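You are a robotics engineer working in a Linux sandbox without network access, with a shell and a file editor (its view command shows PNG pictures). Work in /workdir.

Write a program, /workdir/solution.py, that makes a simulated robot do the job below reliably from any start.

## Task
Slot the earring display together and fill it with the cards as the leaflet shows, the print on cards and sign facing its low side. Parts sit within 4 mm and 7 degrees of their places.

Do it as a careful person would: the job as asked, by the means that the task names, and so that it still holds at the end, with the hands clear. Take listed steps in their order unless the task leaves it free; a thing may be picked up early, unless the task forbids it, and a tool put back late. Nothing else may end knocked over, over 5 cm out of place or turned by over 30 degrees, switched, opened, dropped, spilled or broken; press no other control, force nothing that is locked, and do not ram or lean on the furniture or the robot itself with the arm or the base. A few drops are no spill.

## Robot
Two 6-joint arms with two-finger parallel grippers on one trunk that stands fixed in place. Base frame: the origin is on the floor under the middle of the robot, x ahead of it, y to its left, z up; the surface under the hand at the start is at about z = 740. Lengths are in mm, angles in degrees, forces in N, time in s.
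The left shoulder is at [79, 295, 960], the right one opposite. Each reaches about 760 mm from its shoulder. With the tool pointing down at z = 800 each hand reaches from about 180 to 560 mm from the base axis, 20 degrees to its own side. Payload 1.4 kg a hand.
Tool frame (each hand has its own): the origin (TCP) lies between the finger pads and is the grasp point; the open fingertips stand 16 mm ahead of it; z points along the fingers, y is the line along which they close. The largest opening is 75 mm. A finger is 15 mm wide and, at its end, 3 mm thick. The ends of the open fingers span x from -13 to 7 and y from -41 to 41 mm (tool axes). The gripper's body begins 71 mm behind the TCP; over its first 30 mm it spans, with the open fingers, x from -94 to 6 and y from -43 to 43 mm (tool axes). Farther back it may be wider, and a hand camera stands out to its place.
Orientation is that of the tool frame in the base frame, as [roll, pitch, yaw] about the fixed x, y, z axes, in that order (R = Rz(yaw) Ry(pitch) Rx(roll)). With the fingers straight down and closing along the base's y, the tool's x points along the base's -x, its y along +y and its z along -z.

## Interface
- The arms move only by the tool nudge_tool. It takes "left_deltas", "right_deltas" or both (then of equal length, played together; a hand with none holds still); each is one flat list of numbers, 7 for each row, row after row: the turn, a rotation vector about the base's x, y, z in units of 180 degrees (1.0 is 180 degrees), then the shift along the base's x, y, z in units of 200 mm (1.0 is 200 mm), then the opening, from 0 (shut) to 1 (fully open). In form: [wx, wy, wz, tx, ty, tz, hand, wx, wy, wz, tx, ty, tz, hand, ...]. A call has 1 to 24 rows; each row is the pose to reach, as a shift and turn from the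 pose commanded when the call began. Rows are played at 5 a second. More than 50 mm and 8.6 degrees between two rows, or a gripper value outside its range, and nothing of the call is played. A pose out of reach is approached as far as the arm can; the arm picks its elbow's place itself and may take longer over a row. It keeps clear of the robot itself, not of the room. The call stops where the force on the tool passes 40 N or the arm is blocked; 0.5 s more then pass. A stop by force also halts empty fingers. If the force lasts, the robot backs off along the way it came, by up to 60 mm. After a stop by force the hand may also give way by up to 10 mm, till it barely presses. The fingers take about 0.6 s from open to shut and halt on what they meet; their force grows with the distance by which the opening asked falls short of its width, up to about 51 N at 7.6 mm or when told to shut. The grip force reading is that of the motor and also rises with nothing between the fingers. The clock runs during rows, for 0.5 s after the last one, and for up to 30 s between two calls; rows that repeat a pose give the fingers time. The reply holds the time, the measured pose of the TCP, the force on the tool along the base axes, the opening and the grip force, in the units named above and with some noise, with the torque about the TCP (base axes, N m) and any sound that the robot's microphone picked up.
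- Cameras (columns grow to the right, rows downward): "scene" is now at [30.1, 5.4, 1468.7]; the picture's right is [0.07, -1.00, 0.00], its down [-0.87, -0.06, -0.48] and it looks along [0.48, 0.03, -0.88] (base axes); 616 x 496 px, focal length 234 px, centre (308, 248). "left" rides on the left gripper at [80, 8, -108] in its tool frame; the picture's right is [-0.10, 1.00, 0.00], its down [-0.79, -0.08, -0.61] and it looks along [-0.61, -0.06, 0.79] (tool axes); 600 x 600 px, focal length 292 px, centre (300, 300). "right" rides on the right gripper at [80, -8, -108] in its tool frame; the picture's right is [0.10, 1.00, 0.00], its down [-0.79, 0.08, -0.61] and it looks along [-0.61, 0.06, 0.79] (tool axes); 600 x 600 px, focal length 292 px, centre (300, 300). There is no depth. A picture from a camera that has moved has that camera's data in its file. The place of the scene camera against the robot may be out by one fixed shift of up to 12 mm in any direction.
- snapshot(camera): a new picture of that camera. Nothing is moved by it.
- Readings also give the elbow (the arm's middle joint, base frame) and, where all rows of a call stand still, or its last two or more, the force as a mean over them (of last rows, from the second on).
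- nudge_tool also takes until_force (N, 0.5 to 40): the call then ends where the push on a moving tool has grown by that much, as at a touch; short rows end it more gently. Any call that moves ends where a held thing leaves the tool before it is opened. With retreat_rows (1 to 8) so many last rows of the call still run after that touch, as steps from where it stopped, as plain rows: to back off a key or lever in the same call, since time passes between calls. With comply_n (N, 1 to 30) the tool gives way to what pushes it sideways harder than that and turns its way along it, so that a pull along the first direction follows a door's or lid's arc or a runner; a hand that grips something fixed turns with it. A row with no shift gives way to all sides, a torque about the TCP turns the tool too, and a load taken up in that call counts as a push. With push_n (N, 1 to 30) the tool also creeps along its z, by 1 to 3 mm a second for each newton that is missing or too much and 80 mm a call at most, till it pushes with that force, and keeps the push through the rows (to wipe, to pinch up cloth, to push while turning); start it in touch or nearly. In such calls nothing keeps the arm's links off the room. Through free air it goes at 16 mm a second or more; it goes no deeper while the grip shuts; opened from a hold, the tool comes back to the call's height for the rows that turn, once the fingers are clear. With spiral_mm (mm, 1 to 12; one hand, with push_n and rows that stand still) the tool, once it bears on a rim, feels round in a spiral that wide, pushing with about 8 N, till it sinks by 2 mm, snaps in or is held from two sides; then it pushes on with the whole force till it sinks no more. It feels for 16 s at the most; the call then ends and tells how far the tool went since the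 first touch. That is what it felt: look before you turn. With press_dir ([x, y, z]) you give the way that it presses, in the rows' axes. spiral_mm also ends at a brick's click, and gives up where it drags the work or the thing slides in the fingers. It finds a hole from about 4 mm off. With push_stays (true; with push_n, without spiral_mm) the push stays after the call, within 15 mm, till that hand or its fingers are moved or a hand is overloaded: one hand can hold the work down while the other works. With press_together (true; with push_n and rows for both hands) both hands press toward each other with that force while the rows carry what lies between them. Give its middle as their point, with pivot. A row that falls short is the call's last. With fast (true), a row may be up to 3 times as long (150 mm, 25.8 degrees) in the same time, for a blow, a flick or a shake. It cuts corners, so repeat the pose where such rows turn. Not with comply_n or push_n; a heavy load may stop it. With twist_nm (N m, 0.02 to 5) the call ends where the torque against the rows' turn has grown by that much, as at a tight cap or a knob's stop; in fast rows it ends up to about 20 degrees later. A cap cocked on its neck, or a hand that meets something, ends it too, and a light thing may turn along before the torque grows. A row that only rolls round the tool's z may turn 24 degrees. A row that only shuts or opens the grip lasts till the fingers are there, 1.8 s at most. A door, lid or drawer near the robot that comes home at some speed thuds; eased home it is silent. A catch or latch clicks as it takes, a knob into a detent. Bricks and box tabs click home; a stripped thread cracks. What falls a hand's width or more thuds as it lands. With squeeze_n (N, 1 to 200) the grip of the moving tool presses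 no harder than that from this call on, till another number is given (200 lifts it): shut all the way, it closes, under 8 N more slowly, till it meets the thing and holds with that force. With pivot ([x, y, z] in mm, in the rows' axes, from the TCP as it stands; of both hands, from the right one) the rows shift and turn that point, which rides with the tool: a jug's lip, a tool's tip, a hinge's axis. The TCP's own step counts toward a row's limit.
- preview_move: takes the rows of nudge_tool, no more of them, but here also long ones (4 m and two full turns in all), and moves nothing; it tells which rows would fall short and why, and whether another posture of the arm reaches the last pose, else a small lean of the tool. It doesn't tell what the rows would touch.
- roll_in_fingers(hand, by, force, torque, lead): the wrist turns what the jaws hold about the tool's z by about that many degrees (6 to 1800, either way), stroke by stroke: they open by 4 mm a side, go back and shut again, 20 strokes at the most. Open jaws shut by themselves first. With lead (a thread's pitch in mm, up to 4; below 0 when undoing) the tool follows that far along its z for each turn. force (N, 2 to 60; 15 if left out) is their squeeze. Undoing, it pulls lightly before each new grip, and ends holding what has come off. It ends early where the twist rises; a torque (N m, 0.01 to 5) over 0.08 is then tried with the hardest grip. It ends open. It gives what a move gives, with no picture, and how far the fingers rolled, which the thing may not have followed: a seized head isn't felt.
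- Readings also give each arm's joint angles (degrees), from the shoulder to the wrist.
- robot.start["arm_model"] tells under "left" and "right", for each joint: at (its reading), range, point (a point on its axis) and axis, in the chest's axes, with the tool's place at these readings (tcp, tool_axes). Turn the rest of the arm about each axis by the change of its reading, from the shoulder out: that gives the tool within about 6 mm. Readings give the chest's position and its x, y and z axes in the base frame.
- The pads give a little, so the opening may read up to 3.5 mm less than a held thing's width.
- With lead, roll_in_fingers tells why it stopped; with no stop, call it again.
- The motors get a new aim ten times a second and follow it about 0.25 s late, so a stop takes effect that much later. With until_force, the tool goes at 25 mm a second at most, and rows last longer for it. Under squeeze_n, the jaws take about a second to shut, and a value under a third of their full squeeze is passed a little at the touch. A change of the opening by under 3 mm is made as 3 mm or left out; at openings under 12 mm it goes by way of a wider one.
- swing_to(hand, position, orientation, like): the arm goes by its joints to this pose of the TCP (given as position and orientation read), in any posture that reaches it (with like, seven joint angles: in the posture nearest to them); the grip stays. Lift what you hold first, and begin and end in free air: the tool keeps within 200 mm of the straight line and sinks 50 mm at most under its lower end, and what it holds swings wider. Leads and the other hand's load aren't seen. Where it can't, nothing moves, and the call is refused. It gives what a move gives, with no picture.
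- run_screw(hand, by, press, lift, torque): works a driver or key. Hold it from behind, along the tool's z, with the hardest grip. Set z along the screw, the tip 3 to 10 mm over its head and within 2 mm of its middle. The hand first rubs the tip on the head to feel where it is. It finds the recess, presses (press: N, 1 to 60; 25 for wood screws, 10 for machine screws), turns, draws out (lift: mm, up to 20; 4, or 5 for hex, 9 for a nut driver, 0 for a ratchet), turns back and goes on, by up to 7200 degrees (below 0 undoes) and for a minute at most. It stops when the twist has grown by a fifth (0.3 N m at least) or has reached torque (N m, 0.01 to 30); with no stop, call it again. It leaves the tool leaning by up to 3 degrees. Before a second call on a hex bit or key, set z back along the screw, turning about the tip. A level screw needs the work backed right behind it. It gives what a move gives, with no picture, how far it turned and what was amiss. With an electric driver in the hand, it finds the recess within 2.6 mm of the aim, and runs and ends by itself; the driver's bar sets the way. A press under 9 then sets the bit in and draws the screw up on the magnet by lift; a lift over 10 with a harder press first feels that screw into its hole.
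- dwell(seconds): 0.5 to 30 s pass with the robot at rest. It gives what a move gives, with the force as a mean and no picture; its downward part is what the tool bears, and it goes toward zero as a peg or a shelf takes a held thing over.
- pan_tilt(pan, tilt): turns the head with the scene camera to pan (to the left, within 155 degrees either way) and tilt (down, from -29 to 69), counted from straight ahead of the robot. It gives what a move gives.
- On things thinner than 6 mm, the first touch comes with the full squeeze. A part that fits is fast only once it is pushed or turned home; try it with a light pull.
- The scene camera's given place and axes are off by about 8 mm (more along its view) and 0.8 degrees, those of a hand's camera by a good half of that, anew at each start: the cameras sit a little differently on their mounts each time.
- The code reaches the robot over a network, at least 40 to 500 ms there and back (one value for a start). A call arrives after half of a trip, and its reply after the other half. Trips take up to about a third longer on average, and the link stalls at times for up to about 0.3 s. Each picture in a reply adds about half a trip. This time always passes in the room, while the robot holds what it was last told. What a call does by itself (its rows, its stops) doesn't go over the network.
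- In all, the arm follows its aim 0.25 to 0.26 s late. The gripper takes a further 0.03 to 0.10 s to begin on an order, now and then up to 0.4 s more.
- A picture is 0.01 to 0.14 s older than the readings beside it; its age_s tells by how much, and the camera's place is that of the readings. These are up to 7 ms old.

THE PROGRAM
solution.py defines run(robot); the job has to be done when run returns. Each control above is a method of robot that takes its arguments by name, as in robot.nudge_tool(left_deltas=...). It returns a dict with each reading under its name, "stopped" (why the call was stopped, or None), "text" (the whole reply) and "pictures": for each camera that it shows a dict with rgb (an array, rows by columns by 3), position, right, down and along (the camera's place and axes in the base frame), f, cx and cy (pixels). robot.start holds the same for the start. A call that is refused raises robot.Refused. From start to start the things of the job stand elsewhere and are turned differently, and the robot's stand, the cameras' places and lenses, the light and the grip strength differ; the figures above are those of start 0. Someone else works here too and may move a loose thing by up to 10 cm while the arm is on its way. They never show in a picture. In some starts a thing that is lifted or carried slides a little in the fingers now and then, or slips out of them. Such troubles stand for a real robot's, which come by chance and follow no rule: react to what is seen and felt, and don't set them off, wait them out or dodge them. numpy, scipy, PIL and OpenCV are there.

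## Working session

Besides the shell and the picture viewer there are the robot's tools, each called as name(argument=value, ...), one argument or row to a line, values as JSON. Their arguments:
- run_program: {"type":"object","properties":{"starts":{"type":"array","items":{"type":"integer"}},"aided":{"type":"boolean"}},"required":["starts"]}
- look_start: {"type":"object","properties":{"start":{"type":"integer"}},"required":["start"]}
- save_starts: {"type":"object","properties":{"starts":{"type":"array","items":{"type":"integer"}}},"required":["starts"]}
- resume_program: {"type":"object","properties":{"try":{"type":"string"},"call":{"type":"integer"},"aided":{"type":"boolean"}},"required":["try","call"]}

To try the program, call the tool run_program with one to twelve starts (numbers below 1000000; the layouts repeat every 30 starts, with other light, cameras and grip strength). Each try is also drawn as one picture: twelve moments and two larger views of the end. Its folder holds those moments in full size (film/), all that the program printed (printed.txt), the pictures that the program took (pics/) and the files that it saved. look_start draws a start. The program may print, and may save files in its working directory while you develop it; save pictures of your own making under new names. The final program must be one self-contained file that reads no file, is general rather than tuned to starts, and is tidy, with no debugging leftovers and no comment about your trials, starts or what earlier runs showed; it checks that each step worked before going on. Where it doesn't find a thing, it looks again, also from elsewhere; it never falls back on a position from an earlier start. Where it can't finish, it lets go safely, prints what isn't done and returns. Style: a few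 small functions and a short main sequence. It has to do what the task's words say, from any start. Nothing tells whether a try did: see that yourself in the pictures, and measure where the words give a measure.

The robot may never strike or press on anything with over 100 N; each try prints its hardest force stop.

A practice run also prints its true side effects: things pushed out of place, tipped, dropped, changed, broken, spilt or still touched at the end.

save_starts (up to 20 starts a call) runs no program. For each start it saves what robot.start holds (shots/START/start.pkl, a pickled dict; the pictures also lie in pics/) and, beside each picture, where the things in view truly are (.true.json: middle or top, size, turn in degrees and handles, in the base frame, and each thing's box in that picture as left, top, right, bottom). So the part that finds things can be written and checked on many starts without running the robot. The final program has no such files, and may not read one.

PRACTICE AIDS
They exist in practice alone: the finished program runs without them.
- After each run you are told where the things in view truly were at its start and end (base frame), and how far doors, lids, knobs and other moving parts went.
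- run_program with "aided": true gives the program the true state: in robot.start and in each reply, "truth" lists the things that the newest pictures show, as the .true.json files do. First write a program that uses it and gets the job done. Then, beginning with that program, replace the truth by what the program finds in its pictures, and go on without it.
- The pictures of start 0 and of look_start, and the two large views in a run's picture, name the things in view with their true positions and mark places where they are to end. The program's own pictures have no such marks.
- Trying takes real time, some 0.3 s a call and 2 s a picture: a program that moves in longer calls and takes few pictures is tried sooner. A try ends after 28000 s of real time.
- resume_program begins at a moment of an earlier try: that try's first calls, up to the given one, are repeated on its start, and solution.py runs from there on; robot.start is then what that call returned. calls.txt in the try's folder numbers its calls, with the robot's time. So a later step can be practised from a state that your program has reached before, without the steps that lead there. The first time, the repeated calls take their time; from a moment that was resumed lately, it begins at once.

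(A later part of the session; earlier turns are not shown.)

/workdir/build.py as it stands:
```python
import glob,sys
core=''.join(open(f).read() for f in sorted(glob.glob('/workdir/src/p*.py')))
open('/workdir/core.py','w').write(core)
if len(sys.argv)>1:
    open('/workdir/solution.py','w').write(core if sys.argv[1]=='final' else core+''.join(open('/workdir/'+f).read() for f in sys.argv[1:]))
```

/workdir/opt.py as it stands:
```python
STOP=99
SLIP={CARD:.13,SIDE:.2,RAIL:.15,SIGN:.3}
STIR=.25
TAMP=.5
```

```bash
cd /workdir && ls && wc -l src/* && cat mk.sh && cat src/dev.py 2>/dev/null || cat dev.py
```

```text
a1.py
a2.py
a3.py
a4.py
a5.py
anch.py
build.py
chk.py
ck02.z
ck03.z
ck04.z
ck05.z
ck06.z
ck07.z
core.py
crop.py
dbg.py
dev.py
devcore.py
dm.py
dn.py
dw.py
e1.py
e2.py
e3.py
e4.py
e5.py
e6.py
e7.py
e8.py
exp1.py
f1.py
f2.py
fake.py
falls.py
feas.py
feas2.py
ff.py
fin.py
fk.py
hm.py
kin.py
lib0.py
lk.py
log.txt
lv.py
m1.py
m2.py
mk.sh
mk_t.py
mont.py
o4.py
o5.py
opt.py
pics
rk.py
rl.sh
runs
s1.py
s1.txt
s2.txt
shots
sl.py
sm.py
solution.py
sr.py
src
src_022
src_023
src_026
src_029
src_034
src_035
src_037
src_039
src_040
src_041
start0
sub.py
t1.py
t13.py
t2.py
t3.py
t4.py
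t5.py
tr.py
v
vis0.py
which.py
x.py
zz.py
   222 src/p1_geometry.py
   215 src/p2_belief.py
   362 src/p3_vision.py
   140 src/p4_arm.py
   219 src/p5_bench.py
   123 src/p6_survey.py
   474 src/p7_handling.py
   329 src/p8_rescue.py
   399 src/p9_job.py
  2483 total
#!/bin/bash
# mk.sh "STOP=1" ...
cd /workdir; printf '%s\n' "$@" > opt.py; python3 build.py dev.py opt.py; cat core.py dev.py > devcore.py; python3 -c "import solution"


# ================= DEV ONLY
import pickle, zlib, io, time, traceback, os, sys
np.set_printoptions(precision=2, suppress=True, linewidth=200)
SH = dict(BASE=BASE, SIDE=SIDE, RAIL=RAIL, CARD=CARD, SIGN=SIGN, CARD_HOLDER=CARD_HOLDER, SIDE_HOLDER=SIDE_HOLDER)
LOGF = None; FUSE = []; SLIP = {}; RS = np.random.default_rng()
ALLH = list(HANDLES.values()) + sum(HOLDS.values(), [])
def log(*a):
    global LOGF
    if LOGF is None: LOGF = open('log.txt', 'w')
    print(*a, file=LOGF, flush=True)
class Rob:
    def __init__(s, r): s.r = r; s.start = r.start; s.Refused = r.Refused; s.n = 0; s.t = 0; s.last = None; s.pic = None
    def slip(s, kw):
        arm, far = FUSE; key = arm.name + '_deltas'
        if not arm.held: FUSE.clear()
        if key not in kw or not FUSE: return s.r.nudge_tool(**kw)
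        R = np.reshape(kw[key], (-1, 7)); c = np.cumsum(norm(np.diff(np.r_[[np.zeros(3)], R[:, 3:6]], axis=0), axis=1)) * 200
        if c[-1] < far or len(R) < 3: FUSE[1] -= c[-1]; return s.r.nudge_tool(**kw)
        k = min(int(np.argmax(c >= far)), 20); R = R[np.minimum(np.r_[:k + 2, k + 1], len(R) - 1)]; R[k:, 6] = max(arm.opening + 5, 12) / 75; FUSE.clear()
        s.r.nudge_tool(**{key: R.ravel().tolist()}); r = dict(s.r.nudge_tool(**{key: ([0.] * 6 + [R[-1, 6]]) * 4})); s.n += 1
        r['stopped'] = f'INJECTED ({arm.name} hand): left the tool'; r['text'] = fmt(r[arm.name + '_position']); return r
    def __getattr__(s, k):
        def f(**kw):
            r = s.slip(kw) if k == 'nudge_tool' and FUSE else getattr(s.r, k)(**kw); s.n += 1; s.t = r.get('t', s.t); s.last = r
            if k == 'snapshot': s.pic = r['pictures'][kw['camera']]
            if r.get('stopped'): log('   STOPPED', s.n, r['stopped'], r['text'][:300])
            elif k == 'nudge_tool':
                odd = [l for l in r['text'].split('\n') if l.strip() and not l.startswith(('left_', 'right_', 't:', 'chest', 'head pan', 'left joints', 'right joints'))]
                key = ''.join(c for c in str(odd) if not c.isdigit())
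                if key != getattr(Rob, 'key', '[]'): log('   TEXT', s.n, odd)
                Rob.key = key
            return r
        return f
def dumps(o):
    b = io.BytesIO(); p = pickle.Pickler(b)
    def pid(x):
        if isinstance(x, Rob) or type(x).__name__ == 'Fake': return 'robot'
        if isinstance(x, type) and x.__name__ in globals() and x is globals()[x.__name__] and x.__module__ == Bench.__module__: return 'G' + x.__name__
        if isinstance(x, Handle): return next((f'H{k}' for k, v in enumerate(ALLH) if v is x), None)
        if isinstance(x, Shape): return next((k for k, v in SH.items() if v is x), None)
    p.persistent_id = pid; p.dump(o); return zlib.compress(b.getvalue(), 1)
def loads(b, robot=None):
    u = pickle.Unpickler(io.BytesIO(zlib.decompress(b)))
    u.persistent_load = lambda k: robot if k == 'robot' else SH[k] if k in SH else ALLH[int(k[1:])] if k[0] == 'H' else globals()[k[1:]]
    return u.load()
Arm.force = property(lambda s: np.array((getattr(s.robot, 'last', None) or {}).get(s.name + '_force', [0, 0, 0])))
def fmt(v): return '[' + ' '.join(f'{x:.1f}' for x in v) + ']'
def trace(cls, name, say):
    f = getattr(cls, name)
    def g(s, *a, **k):
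        t0 = time.process_time(); r = f(s, *a, **k)
        m = say(s, r, *a, **k)
        if m: log(f' {s.robot.n} t{s.robot.t:.0f} {name} {m}' + (f' cpu{time.process_time()-t0:.0f}' if time.process_time() - t0 > 3 else ''))
        return r
    setattr(cls, name, g)
_view = Bench.view
def view(s, arm=None):
    v = _view(s, arm); v.n, v.pic = s.robot.n, s.robot.pic; return v
Bench.view = view
_look = Bench.look
SAVE = True
def look(s, view):
    if SAVE:
        fr, h = s.free, s.heights; s.free = s.heights = None
        who = next((a.name for a in s.arms if a.camera is view.camera), 'scene')
        open(f'look{view.n:04d}.z', 'wb').write(dumps((s, who, {k: (cv2.imencode('.jpg', v, [1, 97])[1] if k == 'rgb' else v) for k, v in view.pic.items()})))
        s.free, s.heights = fr, h
    return _look(s, view)
Bench.look = look
def short(t): return {'holder of the sides': 'stand', 'card holder': 'holder'}.get(t.name, t.name.split()[0][:4]) + ('*' if isinstance(t.parent, Arm) else '')
trace(Bench, 'look', lambda s, r, v: next((a.name for a in s.arms if a.camera is v.camera), 'scene') + ' ' + ' '.join(f'{short(t)}{q*100:.0f}' for t, q in r.items() if q is not None and (t.shape is not CARD or t.parent is not s.holder)))
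trace(Survey, 'locate', lambda s, r, v, t: f'{t.name} {r} {fmt(unpose(t.pose)[[0,1,5]])}')
def tilt(g): return f'{fmt(g[:3,3])} tilt{np.degrees(np.arctan2(g[0,2],-g[2,2])):.0f} flip{int(g[1,1]<0)}'
trace(Handling, 'plan', lambda s, r, p, *g, **k: sys._getframe(2).f_code.co_name in ('take', 'reseat', 'draw_holder', 'take_up') and f'{p.name} ' + (f'{r.arm.name} {tilt(r.grip)} lean{np.degrees(np.arcsin(r.grip[2,1])):.0f}' if r else 'None'))
trace(Handling, 'hold', lambda s, r, p, near: f'{p.name} o{p.handle.opening} ' + (f'{r.arm.name} {tilt(r.grip)} lean{np.degrees(np.arcsin(r.grip[2,1])):.0f} m{r.merit:.1f}' if r else 'None'))
trace(Handling, 'fingertip', lambda s, r, p, st: f'{p.name} {r[0].name} {fmt(moved(r[1][0], np.array([0,0,16.])))} -> {fmt(moved(r[1][-1], np.array([0,0,16.])))} z{r[1][0][2,2]:.2f}')
trace(Handling, 'close_on', lambda s, r, p, pl: f'{p.name} {r} w{pl.arm.opening:.1f}' + (f' off{fmt(unpose(pl.grip@p.seat))}' if r else ''))
_off = Seat.offset
def soff(s, part):
    r = _off(s, part); a = part.parent; who = sys._getframe(1).f_code.co_name
    if who == 'never': log(f'   {who} {part.name} off{fmt(r)}' + (f' F{fmt(a.force)}' if isinstance(a, Arm) else ''))
    return r
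Seat.offset = soff
def endstr(seat, part): o = seat.ends(part)[1]; return f'{fmt(o[0])} {fmt(o[1])} r{_off(seat, part)[3]:.1f}'
_ph = Handling.press_home
def ph(s, arm, part, seat, point):
    s.curseat = seat; log('   DOWN', part.name, endstr(seat, part)); _ph(s, arm, part, seat, point); s.curseat = None
Handling.press_home = ph
_bear = Handling.bear
def bear(s, arm, part, pushes, **k):
    who = sys._getframe(1).f_code.co_name; _bear(s, arm, part, pushes, **k); seat = s.seats[part] if who in ('square', 'tamp') else s.curseat
    R = seat.pose[:3, :3]
    log('  ', 'squared' if who == 'square' else 'pressed' if k else 'eased', ' '.join(fmt(f @ R) for p, f in pushes), '->', endstr(seat, part), f'lean{s.lean():.1f}' if part.shape is RAIL else '')
Handling.bear = bear
trace(Display, 'raking', lambda s, r, rail: f'ease{s.ease(rail, level(rail.pose)):.1f} ' + f'{fmt(unpose(rail.pose)[[0,1,5]])} ' + (f'{r.arm.name} {tilt(r.grip)} lean{np.degrees(np.arcsin(r.grip[2,1])):.0f} n{len(r.goal)} merit{r.merit:.1f} cost{r.cost:.1f}' if r else 'None'))
trace(Handling, 'centre', lambda s, r, arm, seat: endstr(seat, s.sign))
trace(Display, 'rake', lambda s, r, rail, p: f'-> {fmt(unpose(rail.pose)[[0,1,5]])} wanted {fmt(unpose(p.goal[-1])[[0,1,5]])}')
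_al = Arm.alight
def al(s, tool, up):
    _al(s, tool, up)
    s.errs = getattr(s, 'errs', 0) + 1
Arm.alight = al
def hov(s, r, goal, grip, *tol, **k):
    n, s.errs = s.errs, 0
    return f'{s.name} n{n} {fmt(unpose(inv(goal)@s.pose@inv(grip)))}'
trace(Arm, 'hover', hov)
trace(Arm, 'pull', lambda s, r, tool, **k: sys._getframe(2).f_code.co_name in ('haul', 'draw_holder') and f'{s.name} {fmt(unpose(inv(tool)@s.pose))} F{fmt(s.force)}')
trace(Bench, 'go', lambda s, r, arm, way: way and f'{arm.name} n{len(way)} q{way[-1].round().astype(int).tolist()}' + (f' err{fmt(arm.true_q-way[-1])} bias{fmt(arm.bias)}' if abs(arm.true_q-way[-1]).max() > 1.2 or abs(arm.bias).max() > 1 else ''))
trace(Display, 'choose_path', lambda s, r: f'{fmt(unpose(r[-1])[[0,1,5]])} n{len(r)} rails{len(s.in_the_way(r)[0])}')
trace(Display, 'hauling', lambda s, r, p: f'{r.arm.name} {fmt(r.grip[:3,3])} {len(r.goal)}/{len(p)}')
def state(d): return (f'LEAN{d.lean():.1f} ' if len(d.seats) > 1 else '') + ' '.join(f'{short(p)} h{s.height(p):.1f} x{s.offset(p)[0]:.1f} r{s.offset(p)[3]:.1f};' for p, s in d.seats.items() if p.shape is not CARD or p is list(d.seats)[-1] or not s.holds(p))
_mend = Handling.mend
def mend(s):
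    if sys._getframe(1).f_code.co_name in ('fit_in', 'check'): log('  STATE', state(s))
    _mend(s)
Handling.mend = mend
_rs = Handling.reseat
def reseat(s, p):
    log('  RESEAT', p.name, fmt(s.seats[p].offset(p))); _rs(s, p); log('  STATE', state(s))
Handling.reseat = reseat
_rec = Rescue.recover
def recover(s):
    log('  RECOVER', s.robot.n, getattr(s, 'why', None)); open(f'ckr{s.robot.n}.z', 'wb').write(dumps((s, 0, s.robot.n))); _rec(s)
Rescue.recover = recover
def lie(p): return f'mid{fmt(middle(p))} x{fmt(p.pose[:3,0]*10)} y{fmt(p.pose[:3,1]*10)} z{fmt(p.pose[:3,2]*10)}'
trace(Rescue, 'find_fallen', lambda s, r, p: f'{p.name} {lie(p)} oriented{s.oriented}')
trace(Rescue, 'orient', lambda s, r, v, p: f'{lie(p)} oriented{s.oriented}')
trace(Rescue, 'transfer', lambda s, r, g, p: f'{g.name} good{r[0] is HANDLES[p.shape]} {tilt(r[1])} q{r[2].round().tolist()}')
trace(Rescue, 'hand_over', lambda s, r, p: f'{p.name} now {p.parent.name}')
trace(Handling, 'pinch', lambda s, r, arm, p, *a: (p.handle is not HANDLES[p.shape] or not r or all(a.held for a in s.arms)) and f'{p.name} {arm.name} {r} w{arm.opening:.1f}/{p.handle.width} F{fmt(arm.force)}')

_ti = Trouble.__init__
def ti(s, m): _ti(s, m); log('  TROUBLE', m[:150])
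Trouble.__init__ = ti
_lift = Handling.lift
def lift(s, arm, part):
    if sys._getframe(1).f_code.co_name == 'take' and RS.random() < SLIP.get(part.shape, 0): FUSE[:] = arm, RS.uniform(15, 80) if RS.random() < .35 else RS.uniform(80, 380); log('  FUSE', part.name, int(FUSE[1]))
    _lift(s, arm, part)
Handling.lift = lift
_ins = Handling.insert
def ins(s, *a): FUSE.clear(); _ins(s, *a)
Handling.insert = ins
STIR = 0; TAMP = 0
_tu = Rescue.take_up
def tu(s, part):
    if RS.random() < STIR and not getattr(part, 'stirred', 0): part.stirred = 1; s.misses = [(None, None)] * 3; log('  FORCED STIR')
    _tu(s, part)
Rescue.take_up = tu
HIGH = []; _hh = Seat.height
def hh(s, p): return HIGH.pop() if HIGH and sys._getframe(1).f_code.co_name == 'tamp' else _hh(s, p)
Seat.height = hh
_sr = Display.set_rails
def sr(s):
    _sr(s)
    if not getattr(s, 'tamped', 0):
        s.tamped = 1
        if RS.random() < TAMP:
            rail = s.rails[RS.integers(3)]; seat = s.seats[rail]; HIGH[:] = 3.0, 3.0
            log('  FORCED TAMP', state(s))
            try: s.tamp(rail, seat, moved(rail.pose, np.array([RS.choice([-100, 100]), 0, 0.])))
            finally: HIGH.clear()
            log('  STATE', state(s))
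Display.set_rails = sr
RESUME = None; STOP = 99; EXTRA = None
T0 = time.time(); DONE = [0]
class Halt(Exception): pass
def stepper(name, number):
    f = getattr(Display, name)
    def g(s, *a):
        k = number + (CARD_COLOURS.index(a[0]) if a else 0)
        if k >= STOP: raise Halt
        if k >= DONE[0]: log('STEP', k, name, 'call', s.robot.n, 't', s.robot.t, 'real', int(time.time() - T0), 'cpu', int(time.process_time()))
        f(s, *a)
        if k >= DONE[0]: DONE[0] = k + 1; open(f'ck{k + 1:02d}.z', 'wb').write(dumps((s, k + 1, s.robot.n)))
    setattr(Display, name, g)
for _k, _n in ((0, 'survey'), (1, 'set_base'), (2, 'set_sides'), (3, 'set_rails'), (4, 'set_cards'), (8, 'set_sign'), (9, 'check')): stepper(_n, _k)
def run(robot):
    rob = Rob(robot); d = Display(rob)
    try:
        for step in (d.survey, d.set_base, d.build): d.persist(step)
        print('done t', int(rob.t), 'real', int(time.time() - T0), d.undone())
    except Halt:
        if EXTRA: EXTRA(d)
    except Exception as e:
        log(traceback.format_exc()); print('FAILED in', DONE[0], repr(e)[:200])
        open('ckfail.z', 'wb').write(dumps((d, DONE[0], rob.n)))
        if isinstance(e, (Trouble, robot.Refused)): log('GIVE UP'); d.give_up()
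```

```bash
cd /workdir && cat src/p9_job.py
```

```text
# ---------------------------------------------------------------- the display

SIDE_Z = 7.5
NOTCHES = ((36, 85), (-8, 55), (-52, 25))
CARD_Z = 8.0
POST_NOTCH = (62, 162)
HARD = 4.0
# on the base: the two sides, the sign, and the cards in the corners
PLACES = ([pose(x, 0, SIDE_Z, rz=90) for x in (-100, 100)] + [pose(0, POST_NOTCH[0], SIDE_Z + POST_NOTCH[1])]
          + [pose(x, y, SIDE_Z + z + CARD_Z) for x in (-62, 62) for y, z in NOTCHES[::2]])
# shut fingers laid over the far top edge of a rail, leaning along its y, the way that they draw it
HOOKS = grips([(x, 16 - over, abs(x) / 15 + 12 / over) for x in (0, -25, 25) for over in (14, 9, 4)], (0, -20, 20),
              [pose(0, -9, 18, rx=-lean) @ pose(y=-4) for lean in (20, 33, 46, 55)])


def footprint(place, shape, border):
    """Points all over the ground that a thing covers, with a border."""
    x, y = shape.size[:2] / 2 + border
    return moved(place, np.mgrid[-x:x:21j, -y:y:9j, :1].reshape(3, -1).T)


def slide(stops):
    """Close poses on the table through these poses."""
    path = []
    for a, b in zip(stops, stops[1:]):
        shift, turn = (b - a)[:3, 3], heading(inv(a) @ b)
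        count = int((norm(shift) + 2 * abs(turn)) / 12) + 1
        path += [pose(*shift * k / count) @ a @ pose(rz=turn * k / count) for k in range(1, count + 1)]
    return path


class Display(Rescue):
    """The steps of the leaflet."""

    def __init__(self, robot):
        super().__init__(robot)
        self.drawn, self.site = np.zeros(2), None

    def holder_shift(self, site, obstacles):
        """The shift of the card holder, if any, after which all cards are easy to bring to a site."""
        def worst(shift):
            return min(max((reach(arm, shift @ level(card.pose) @ grip) - 3 * cost for arm, cost, grip in holds), default=0) for card in cards)
        cards = [card for card in self.cards if card.parent is self.holder]
        holds = [(arm, cost, grip) for arm in self.arms for cost, grip in HANDLES[CARD].grips
                 if min(max(reach(arm, site @ place @ grip) for place in row) for row in (PLACES[3::2], PLACES[4::2])) > 3]
        shifts = [pose(far * np.cos(turn * RAD), far * np.sin(turn * RAD)) for far in (22, 33, 55, 75) for turn in range(90, 241, 15)]
        shifts = [shift for shift in shifts if gap(moved(shift, self.holder.solids), obstacles) > 8
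                  and self.free[cell_of(footprint(shift @ self.holder.pose, CARD_HOLDER, 15))].all()]
        return max([np.eye(4)] + shifts, key=lambda s: min(worst(s), 7) - np.sqrt(norm(s[:3, 3])) / 2 + s[1, 3] / 50)

    def sites(self):
        """Places for the base on the free table, each with how well the hardest part can be set in there."""
        shift = self.holder_shift(pose(350, -20, TABLE_Z, rz=-90), self.stand.solids)
        holders = np.concatenate([self.stand.solids, self.holder.solids, moved(shift, self.holder.solids)])
        frame, hand = np.concatenate([moved(place, SIDE.solids) for place in PLACES[:2]]), np.concatenate([jaws(14), PALM])
        takings = [self.takings(part) for part in self.sides + [self.sign]]
        arm = min(self.arms, key=lambda a: norm((a.shoulder - self.holder.pose)[:2, 3]))
        plans = [plan for plan in self.takings(self.cards[4], shift) if plan.arm is arm]
        takings += [[plan for plan in plans if gap(moved(place @ plan.grip, hand), frame) > 5] for place in PLACES[3:]]

        def handiness(site):
            merits = []
            for place, plans in zip(PLACES, takings):
                merits.append(-99)
                for plan in plans:
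                    if plan.spare / 2 - plan.cost > merits[-1]:
                        merits[-1] = max(merits[-1], aimed(plan, site @ place).merit)
            post = min(norm(moved(site, np.array([-100, 62, 0])) - (shift @ card.pose)[:3, 3]) for card in self.cards)
            return 1.2 * min(merits[:5] + [(post - 85) / 8]) + np.clip(min(merits[5:]), 0, 3)
        sites, tried = [], self.random.uniform((260, -170, -120), (460, 90, -60), (4000, 3))
        for count in (200, 320):
            for x, y, yaw in tried:
                site = pose(x, y, self.table.pose[2, 3], rz=yaw)
                if len(sites) < count and self.free[cell_of(footprint(site, BASE, 2))].all():
                    room = gap(moved(site, BASE.solids), holders)
                    if room > 10:
                        sites.append((handiness(site) + room / 30, site))
            sites.sort(key=lambda s: -s[0])
            tried = [unpose(site)[[0, 1, 5]] + self.random.normal(0, (8, 8, 3)) for _, site in sites[:10] * 40]
        return sites

    def path_to(self, site):
        """A way for the base to slide to a site past the holders, or None."""
        here, holders = level(self.base.pose), np.concatenate([self.stand.solids, self.holder.solids])
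        need = min(13, gap(self.base.solids, holders), gap(moved(site, BASE.solids), holders)) - 1
        for size in np.linspace(0, 1, 60):
            end = site if abs(heading(inv(here) @ site)) < 90 + 20 * size * self.random.normal() else site @ pose(rz=180)
            direct = slide([here, end])
            middle = pose(*self.random.normal(0, 70 * size, 2)) @ direct[len(direct) // 2] @ pose(rz=self.random.normal(0, 40 * size))
            path = slide([here, middle, end])
            if all(gap(moved(place, BASE.solids), holders) > need and self.free[cell_of(footprint(place, BASE, -5))].all() for place in path):
                return path
        return None

    def in_the_way(self, path):
        swept = np.concatenate([moved(place, BASE.solids) for place in path])
        near = [rail for rail in self.rails if gap(rail.solids, swept) < min(18, gap(rail.solids, self.base.solids) - 1)]
        return [rail for rail in self.rails if rail.parent in self.arms] or near, swept

    def choose_path(self):
        """The way of the base to a site where the hands reach all seats."""
        best = -50, None
        for merit, site in self.sites()[::3]:
            for part, place in zip(self.sides + [self.sign], PLACES):
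                plan = self.plan(part, [site @ place]) if merit > best[0] else None
                merit = min(merit, plan.merit - 6) if plan else -99
            path = self.path_to(site) if merit > best[0] else None
            if path:
                best = max(best, (merit - len(path) / 30 - 0.2 * len(self.in_the_way(path)[0]), path), key=lambda b: b[0])
        if best[1] is None:
            raise Trouble("there is no place within reach to build the display")
        return best[1]

    def ease(self, rail, place):
        """How easy a rail would be to take from a place."""
        best = -9
        for plan in sorted(self.takings(rail, place @ inv(level(rail.pose))), key=lambda plan: plan.cost - plan.spare / 2):
            merit = plan.spare / 2 - plan.cost
            if merit + 8 > best and (room := self.bare_way(plan.arm, rail, place, place @ plan.grip)[1]) > 0:
                best = max(best, merit + min(room, 8))
        return best

    def raking(self, rail):
        """The best way of drawing a rail over the table to where it is easier to take, or None."""
        others, now, options = self.solids(rail), self.ease(rail, level(rail.pose)), []
        for here in (level(rail.pose), level(rail.pose) @ pose(rz=180)) if now < 7 else ():
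            path = list(itertools.takewhile(lambda place: gap(moved(place @ pose(y=12), RAIL.solids), others) > 6, slide([here, here @ pose(y=100)])))
            gains = [self.ease(rail, place) - now - k / 4 for k, place in enumerate(path)]
            for arm in (arm for arm in self.arms if not arm.held and max(gains, default=0) > 3):
                clear = self.clearance(arm, [rail], alone=True)
                for cost, hook in HOOKS:
                    spare = reach(arm, here @ hook)
                    steps = list(itertools.takewhile(lambda place: min(spare, reach(arm, place @ hook)) > 1
                                                     and clear(arm.joints(place @ hook), jaws(0)) > 2, path))
                    if max(gains[:len(steps)], default=0) > 3:
                        last = np.argmax(gains[:len(steps)])
                        options.append(Plan(arm, hook, cost, spare, [here] + path[:last + 1], gains[last] + spare / 4 - cost))
        for plan in sorted(options, key=lambda plan: -plan.merit):
            if all(self.hook_way(plan.arm, rail, place @ plan.grip)[1] > 2 for place in (plan.goal[0], plan.goal[-1])):
                return plan
        return None

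    def hook_way(self, arm, rail, tool):
        return self.way_out(arm, self.clearance(arm, [rail], alone=True), tool, jaws(0), 6)

    def rake(self, rail, plan):
        arm, before = plan.arm, level(rail.pose)
        way = self.hook_way(arm, rail, plan.goal[0] @ plan.grip)[0]
        arm.grip(0)
        self.travel(arm, way[-1], way)
        if self.confirm(arm, rail):
            path = [level(rail.pose) @ inv(before) @ place for place in plan.goal]
            way = self.hook_way(arm, rail, path[0] @ plan.grip)[0] or way
            arm.follow(way[::-1], pace=12)
            arm.follow([arm.joints(raised(place, -2) @ plan.grip) for place in path], pace=7)
            rail.put(self.table, self.lying(path[-1]), ROUGH)
            arm.follow(self.hook_way(arm, rail, path[-1] @ plan.grip)[0] or [arm.joints(raised(arm.pose, 30))], pace=16)
            self.confirm(arm, rail)

    def bring_near(self, rail):
        """Rake a rail nearer to the hands if it is awkward to take where it lies."""
        for _ in range(3):
            if rail.parent is not self.table or not (plan := self.raking(rail)):
                return
            self.rake(rail, plan)

    def lay_bys(self, rail, swept):
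        """Places where a rail is easy to take and out of the way of the base, the best first."""
        others, places = self.solids(rail), []
        tried = self.random.uniform((230, -560, -180), (600, 560, 180), (8000, 3))
        for _ in range(2):
            for x, y, yaw in tried:
                place = pose(x, y, self.table.pose[2, 3], rz=yaw)
                solids = moved(place, RAIL.solids)
                if self.free[cell_of(footprint(place, RAIL, 13))].all() and (room := min(gap(solids, others, 36) + 9, gap(solids, swept, 45))) > 0:
                    spare = max(reach(arm, place @ grip) for arm in self.arms for _, grip in HANDLES[RAIL].grips[:2])
                    places.append((room / 10 + min(room - 35, 0) / 2 + spare - norm((place - rail.pose)[:3, 3]) / 150, room, place))
            places.sort(key=lambda p: -p[0])
            tried = [unpose(place)[[0, 1, 5]] + self.random.normal(0, (10, 10, 4)) for _, _, place in places[:60] * 30]
        return [place for _, room, place in places if room > 22]

    def put_aside(self, rail, swept):
        """Lay a rail out of the way of the base."""
        self.bring_near(rail)
        places = self.lay_bys(rail, swept)
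        for first in range(0, len(places), 4):
            if self.plan(rail, places[first:first + 4]):
                arm, goal = self.take(rail, lambda: places[first:first + 4])
                way = self.carry(arm, rail, goal)
                self.look(self.view(arm))
                arm.follow(way, pace=16)
                arm.hover(raised(goal, 5), inv(rail.seat), (4, 4, 2.5, 1.5, 0.8, 3))
                arm.pull(raised(arm.pose, goal[2, 3] - rail.pose[2, 3] - 2))
                self.release(arm, rail, self.table)
                return self.confirm(arm, rail)
        raise Trouble("there is no room to put a rail aside")

    def hauling(self, path):
        """The hold on an end wall of the base that takes it farthest along a path."""
        best = -99, None
        for plan in self.takings(self.base):
            arm, clear, steps = plan.arm, self.clearance(plan.arm, [self.base], alone=True), 0
            for place in path:
                q = arm.joints(place @ plan.grip)
                if arm.leeway(q) < 4 or clear(q, jaws(22)) < 7:
                    break
                steps += 1
            merit = steps + plan.spare / 4 - plan.cost
            if steps and merit > best[0] and self.bare_way(arm, self.base, None, self.base.pose @ plan.grip)[1] > 2:
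                best = merit, plan._replace(goal=path[:steps])
        if best[1] is None:
            raise Trouble("the base is out of reach")
        return best[1]

    def haul(self, plan):
        """Slide the base by an end wall."""
        base, arm = self.base, plan.arm
        self.travel(arm, arm.true_q, [arm.joints(place @ plan.grip) for place in plan.goal])
        if not self.close_on(base, plan):
            return False
        for place in plan.goal + plan.goal[-1:] * 4:
            if place is not plan.goal[-1] or norm(unpose(inv(place) @ base.pose)[[0, 1, 5]]) > 3:
                arm.pull(place @ inv(base.seat))
        self.release(arm, base, self.table)
        return self.confirm(arm, base)

    def set_base(self):
        """Slide the base to where both hands can work on it, its front towards the robot."""
        for rail in self.rails:
            self.bring_near(rail)
        path = self.site is not None and self.path_to(self.site) or self.choose_path()
        for _ in range(10):
            self.site = path[-1]
            off = unpose(inv(path[-1]) @ self.base.pose)
            if norm(off[:2]) < 10 and abs(off[5]) < 3:
                if self.base.pose[0, 1] < 0:
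                    self.base.turn(pose(rz=180))
                return
            rails, swept = self.in_the_way(path)
            if rails:
                self.put_aside(rails[0], swept)
            else:
                self.haul(self.hauling(path))
                path = self.path_to(path[-1]) or self.choose_path()
        raise Trouble("the base does not slide to its place")

    def set_sides(self):
        self.mend()
        for side, place in zip(self.sides, PLACES):
            if side not in self.seats:
                self.fit_in(side, Seat(SIDE, [self.base], place))

    def set_rails(self):
        """The top rail comes first, as it holds the sides at the right distance for the others."""
        self.mend()
        for number, (y, z) in enumerate(NOTCHES):
            if self.rails[number] not in self.seats:
                seat = Seat(RAIL, self.sides, pose(y, 0, z))
                self.rails[number:] = sorted(self.rails[number:], key=lambda rail: (rail.parent not in self.arms, -self.merit(rail, seat)))
                rail = self.rails[number]
                self.bring_near(rail)
                if rail.parent is self.table and self.merit(rail, seat) == -99:
                    self.put_aside(rail, NOTHING)
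                self.fit_in(rail, seat)
        for _ in range(3):
            if abs(self.lean()) > 0.9 and len(self.group(self.holder)) > len(self.cards):
                self.reseat(self.rails[0])
                self.mend()

    def waiting(self, colour):
        """The cards of a colour that are still to be set in."""
        return [card for card in self.cards if card.colour == colour and card not in self.seats and card not in self.lost]

    def slots(self, colour):
        """The free seats for cards of a colour."""
        seats = [Seat(CARD, [self.rails[CARD_COLOURS.index(colour)]], pose(x, 0, CARD_Z)) for x in (-62, 0, 62)]
        return [seat for seat in seats if all(norm(seat.offset(part)[:3]) > 15 for part in self.seats if part.shape is CARD)]

    def draw_holder(self, shift):
        """Slide the card holder by one of its cards."""
        holder, before = self.holder, self.holder.pose
        cards = sorted(self.group(holder)[1:], key=lambda card: norm(card.local[:2, 3] - (0, -20)))
        card, plan = next(((c, plan) for c in cards if (plan := self.plan(c, [shift @ level(c.pose)]))), (None, None))
        if plan is None or not self.close_on(card, plan):
            raise Trouble("the card holder could not be taken hold of")
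        slot, place = pose(*(inv(before) @ card.pose)[:2, 3], 6), shift @ holder.pose
        try:
            for step in slide([holder.pose, place]) + [place] * 3:
                if step is not place or norm((card.pose - place @ slot)[:2, 3]) > 4:
                    plan.arm.pull(step @ slot @ inv(card.seat))
        finally:
            holder.put(self.table, self.lying(card.pose @ inv(slot)), ROUGH)
            self.drawn += (holder.pose - before)[:2, 3]
            self.release(plan.arm, card, holder)
            card.put(holder, slot, SLOTTED[CARD])
        self.confirm(plan.arm, holder)

    def next_card(self, colour):
        """Share out the free slots among the cards, and give the farthest card with its slot.

        Where a card cannot be brought to a free slot, one that is in already moves on to make room for it.
        """
        seats = self.slots(colour)
        cards = [card for card in self.waiting(colour) if card.parent in self.arms] or self.waiting(colour)
        merits = np.array([[self.merit(card, seat) for seat in seats] for card in cards])
        pairs = sorted(zip(*linear_sum_assignment(np.exp(-merits / 4))), key=lambda pair: merits[pair])
        card, seat, worst = cards[pairs[0][0]], seats[pairs[0][1]], merits[pairs[0]]
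        for other in self.seats:
            if (worst < HARD and other.colour == colour and card.parent not in self.arms and self.merit(other, seat) > HARD
                    and any(aimed(plan, other.pose).merit + 5 > max(worst, 0) for plan in self.takings(card))):
                return other, seat
        k, j = max(np.argwhere(merits > HARD) if worst < HARD < merits.max() else pairs,
                   key=lambda pair: cards[pair[0]].local[1, 3] + merits[tuple(pair)] / 10)
        return cards[k], seats[j]

    def set_cards(self, colour):
        """Draw the holder near if need be, and slide it back before its last card is taken."""
        self.mend()
        while self.waiting(colour):
            left = len(self.group(self.holder)) - 1
            if left > 1 and not any(arm.held for arm in self.arms):
                shift = self.holder_shift(self.base.pose, self.solids(*self.group(self.holder)))
                if shift[:2, 3].any():
                    self.draw_holder(shift)
            elif left == 1 and norm(self.drawn) > 38 and not any(arm.held for arm in self.arms):
                self.draw_holder(pose(*unit(self.drawn) * 22 - self.drawn))
            self.fit_in(*self.next_card(colour))

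    def set_sign(self):
        self.mend()
        if self.sign not in self.seats:
            self.fit_in(self.sign, Seat(SIGN, self.sides, pose(POST_NOTCH[0], 0, POST_NOTCH[1])))

    def check(self):
        """Look the whole display over from both hands, and take them away."""
        for arm in self.arms:
            for rail in self.rails[::2]:
                self.behold(arm, rail, self.seats[rail], elsewhere=True)
            self.mend()
            self.park()

    def build(self):
        """The steps after the base, in their order; each does what is left of it."""
        self.set_sides()
        self.set_rails()
        for colour in CARD_COLOURS:
            self.set_cards(colour)
        if self.lost:
            self.lost = []
            raise Trouble("a card is missing")
        self.set_sign()
        self.check()

    def persist(self, step):
        """Do a step; after a mishap, put things in order and go on with it.

        A fallen card that cannot be got at is left till the holder is empty, when there is more room.
        """
        mishaps, progress = 0, len(self.seats)
        while True:
            try:
                if mishaps:
                    self.recover()
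                return step()
            except Trouble:
                mishaps, progress = 1 if len(self.seats) > progress else mishaps + 1, max(progress, len(self.seats))
                cards = [part for part in self.astray() if part.shape is CARD and part.parent is self.floor]
                if mishaps > 6 and cards and len(self.group(self.holder)) > 1:
                    self.lost, mishaps = self.lost + cards, 1
                if mishaps > 11:
                    raise

    def give_up(self):
        """Lay down what the hands hold, and take them away."""
        for arm in self.arms:
            with contextlib.suppress(Trouble, self.robot.Refused):
                self.get_clear(arm)
                if arm.held:
                    self.lay_down(arm)
            with contextlib.suppress(Trouble, self.robot.Refused):
                self.travel(arm, arm.rest)

    def undone(self):
        parts = self.sides + self.rails + self.cards + [self.sign]
        return [part.name for part in parts if part not in self.seats or not self.seats[part].holds(part)]


def run(robot):
    display = Display(robot)
    try:
        for step in (display.survey, display.set_base, display.build):
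            display.persist(step)
    except (Trouble, robot.Refused) as trouble:
        print(f"Stopped, as {trouble}.")
        display.give_up()
    if display.undone():
        print("Not in place:", ", ".join(display.undone()))
```

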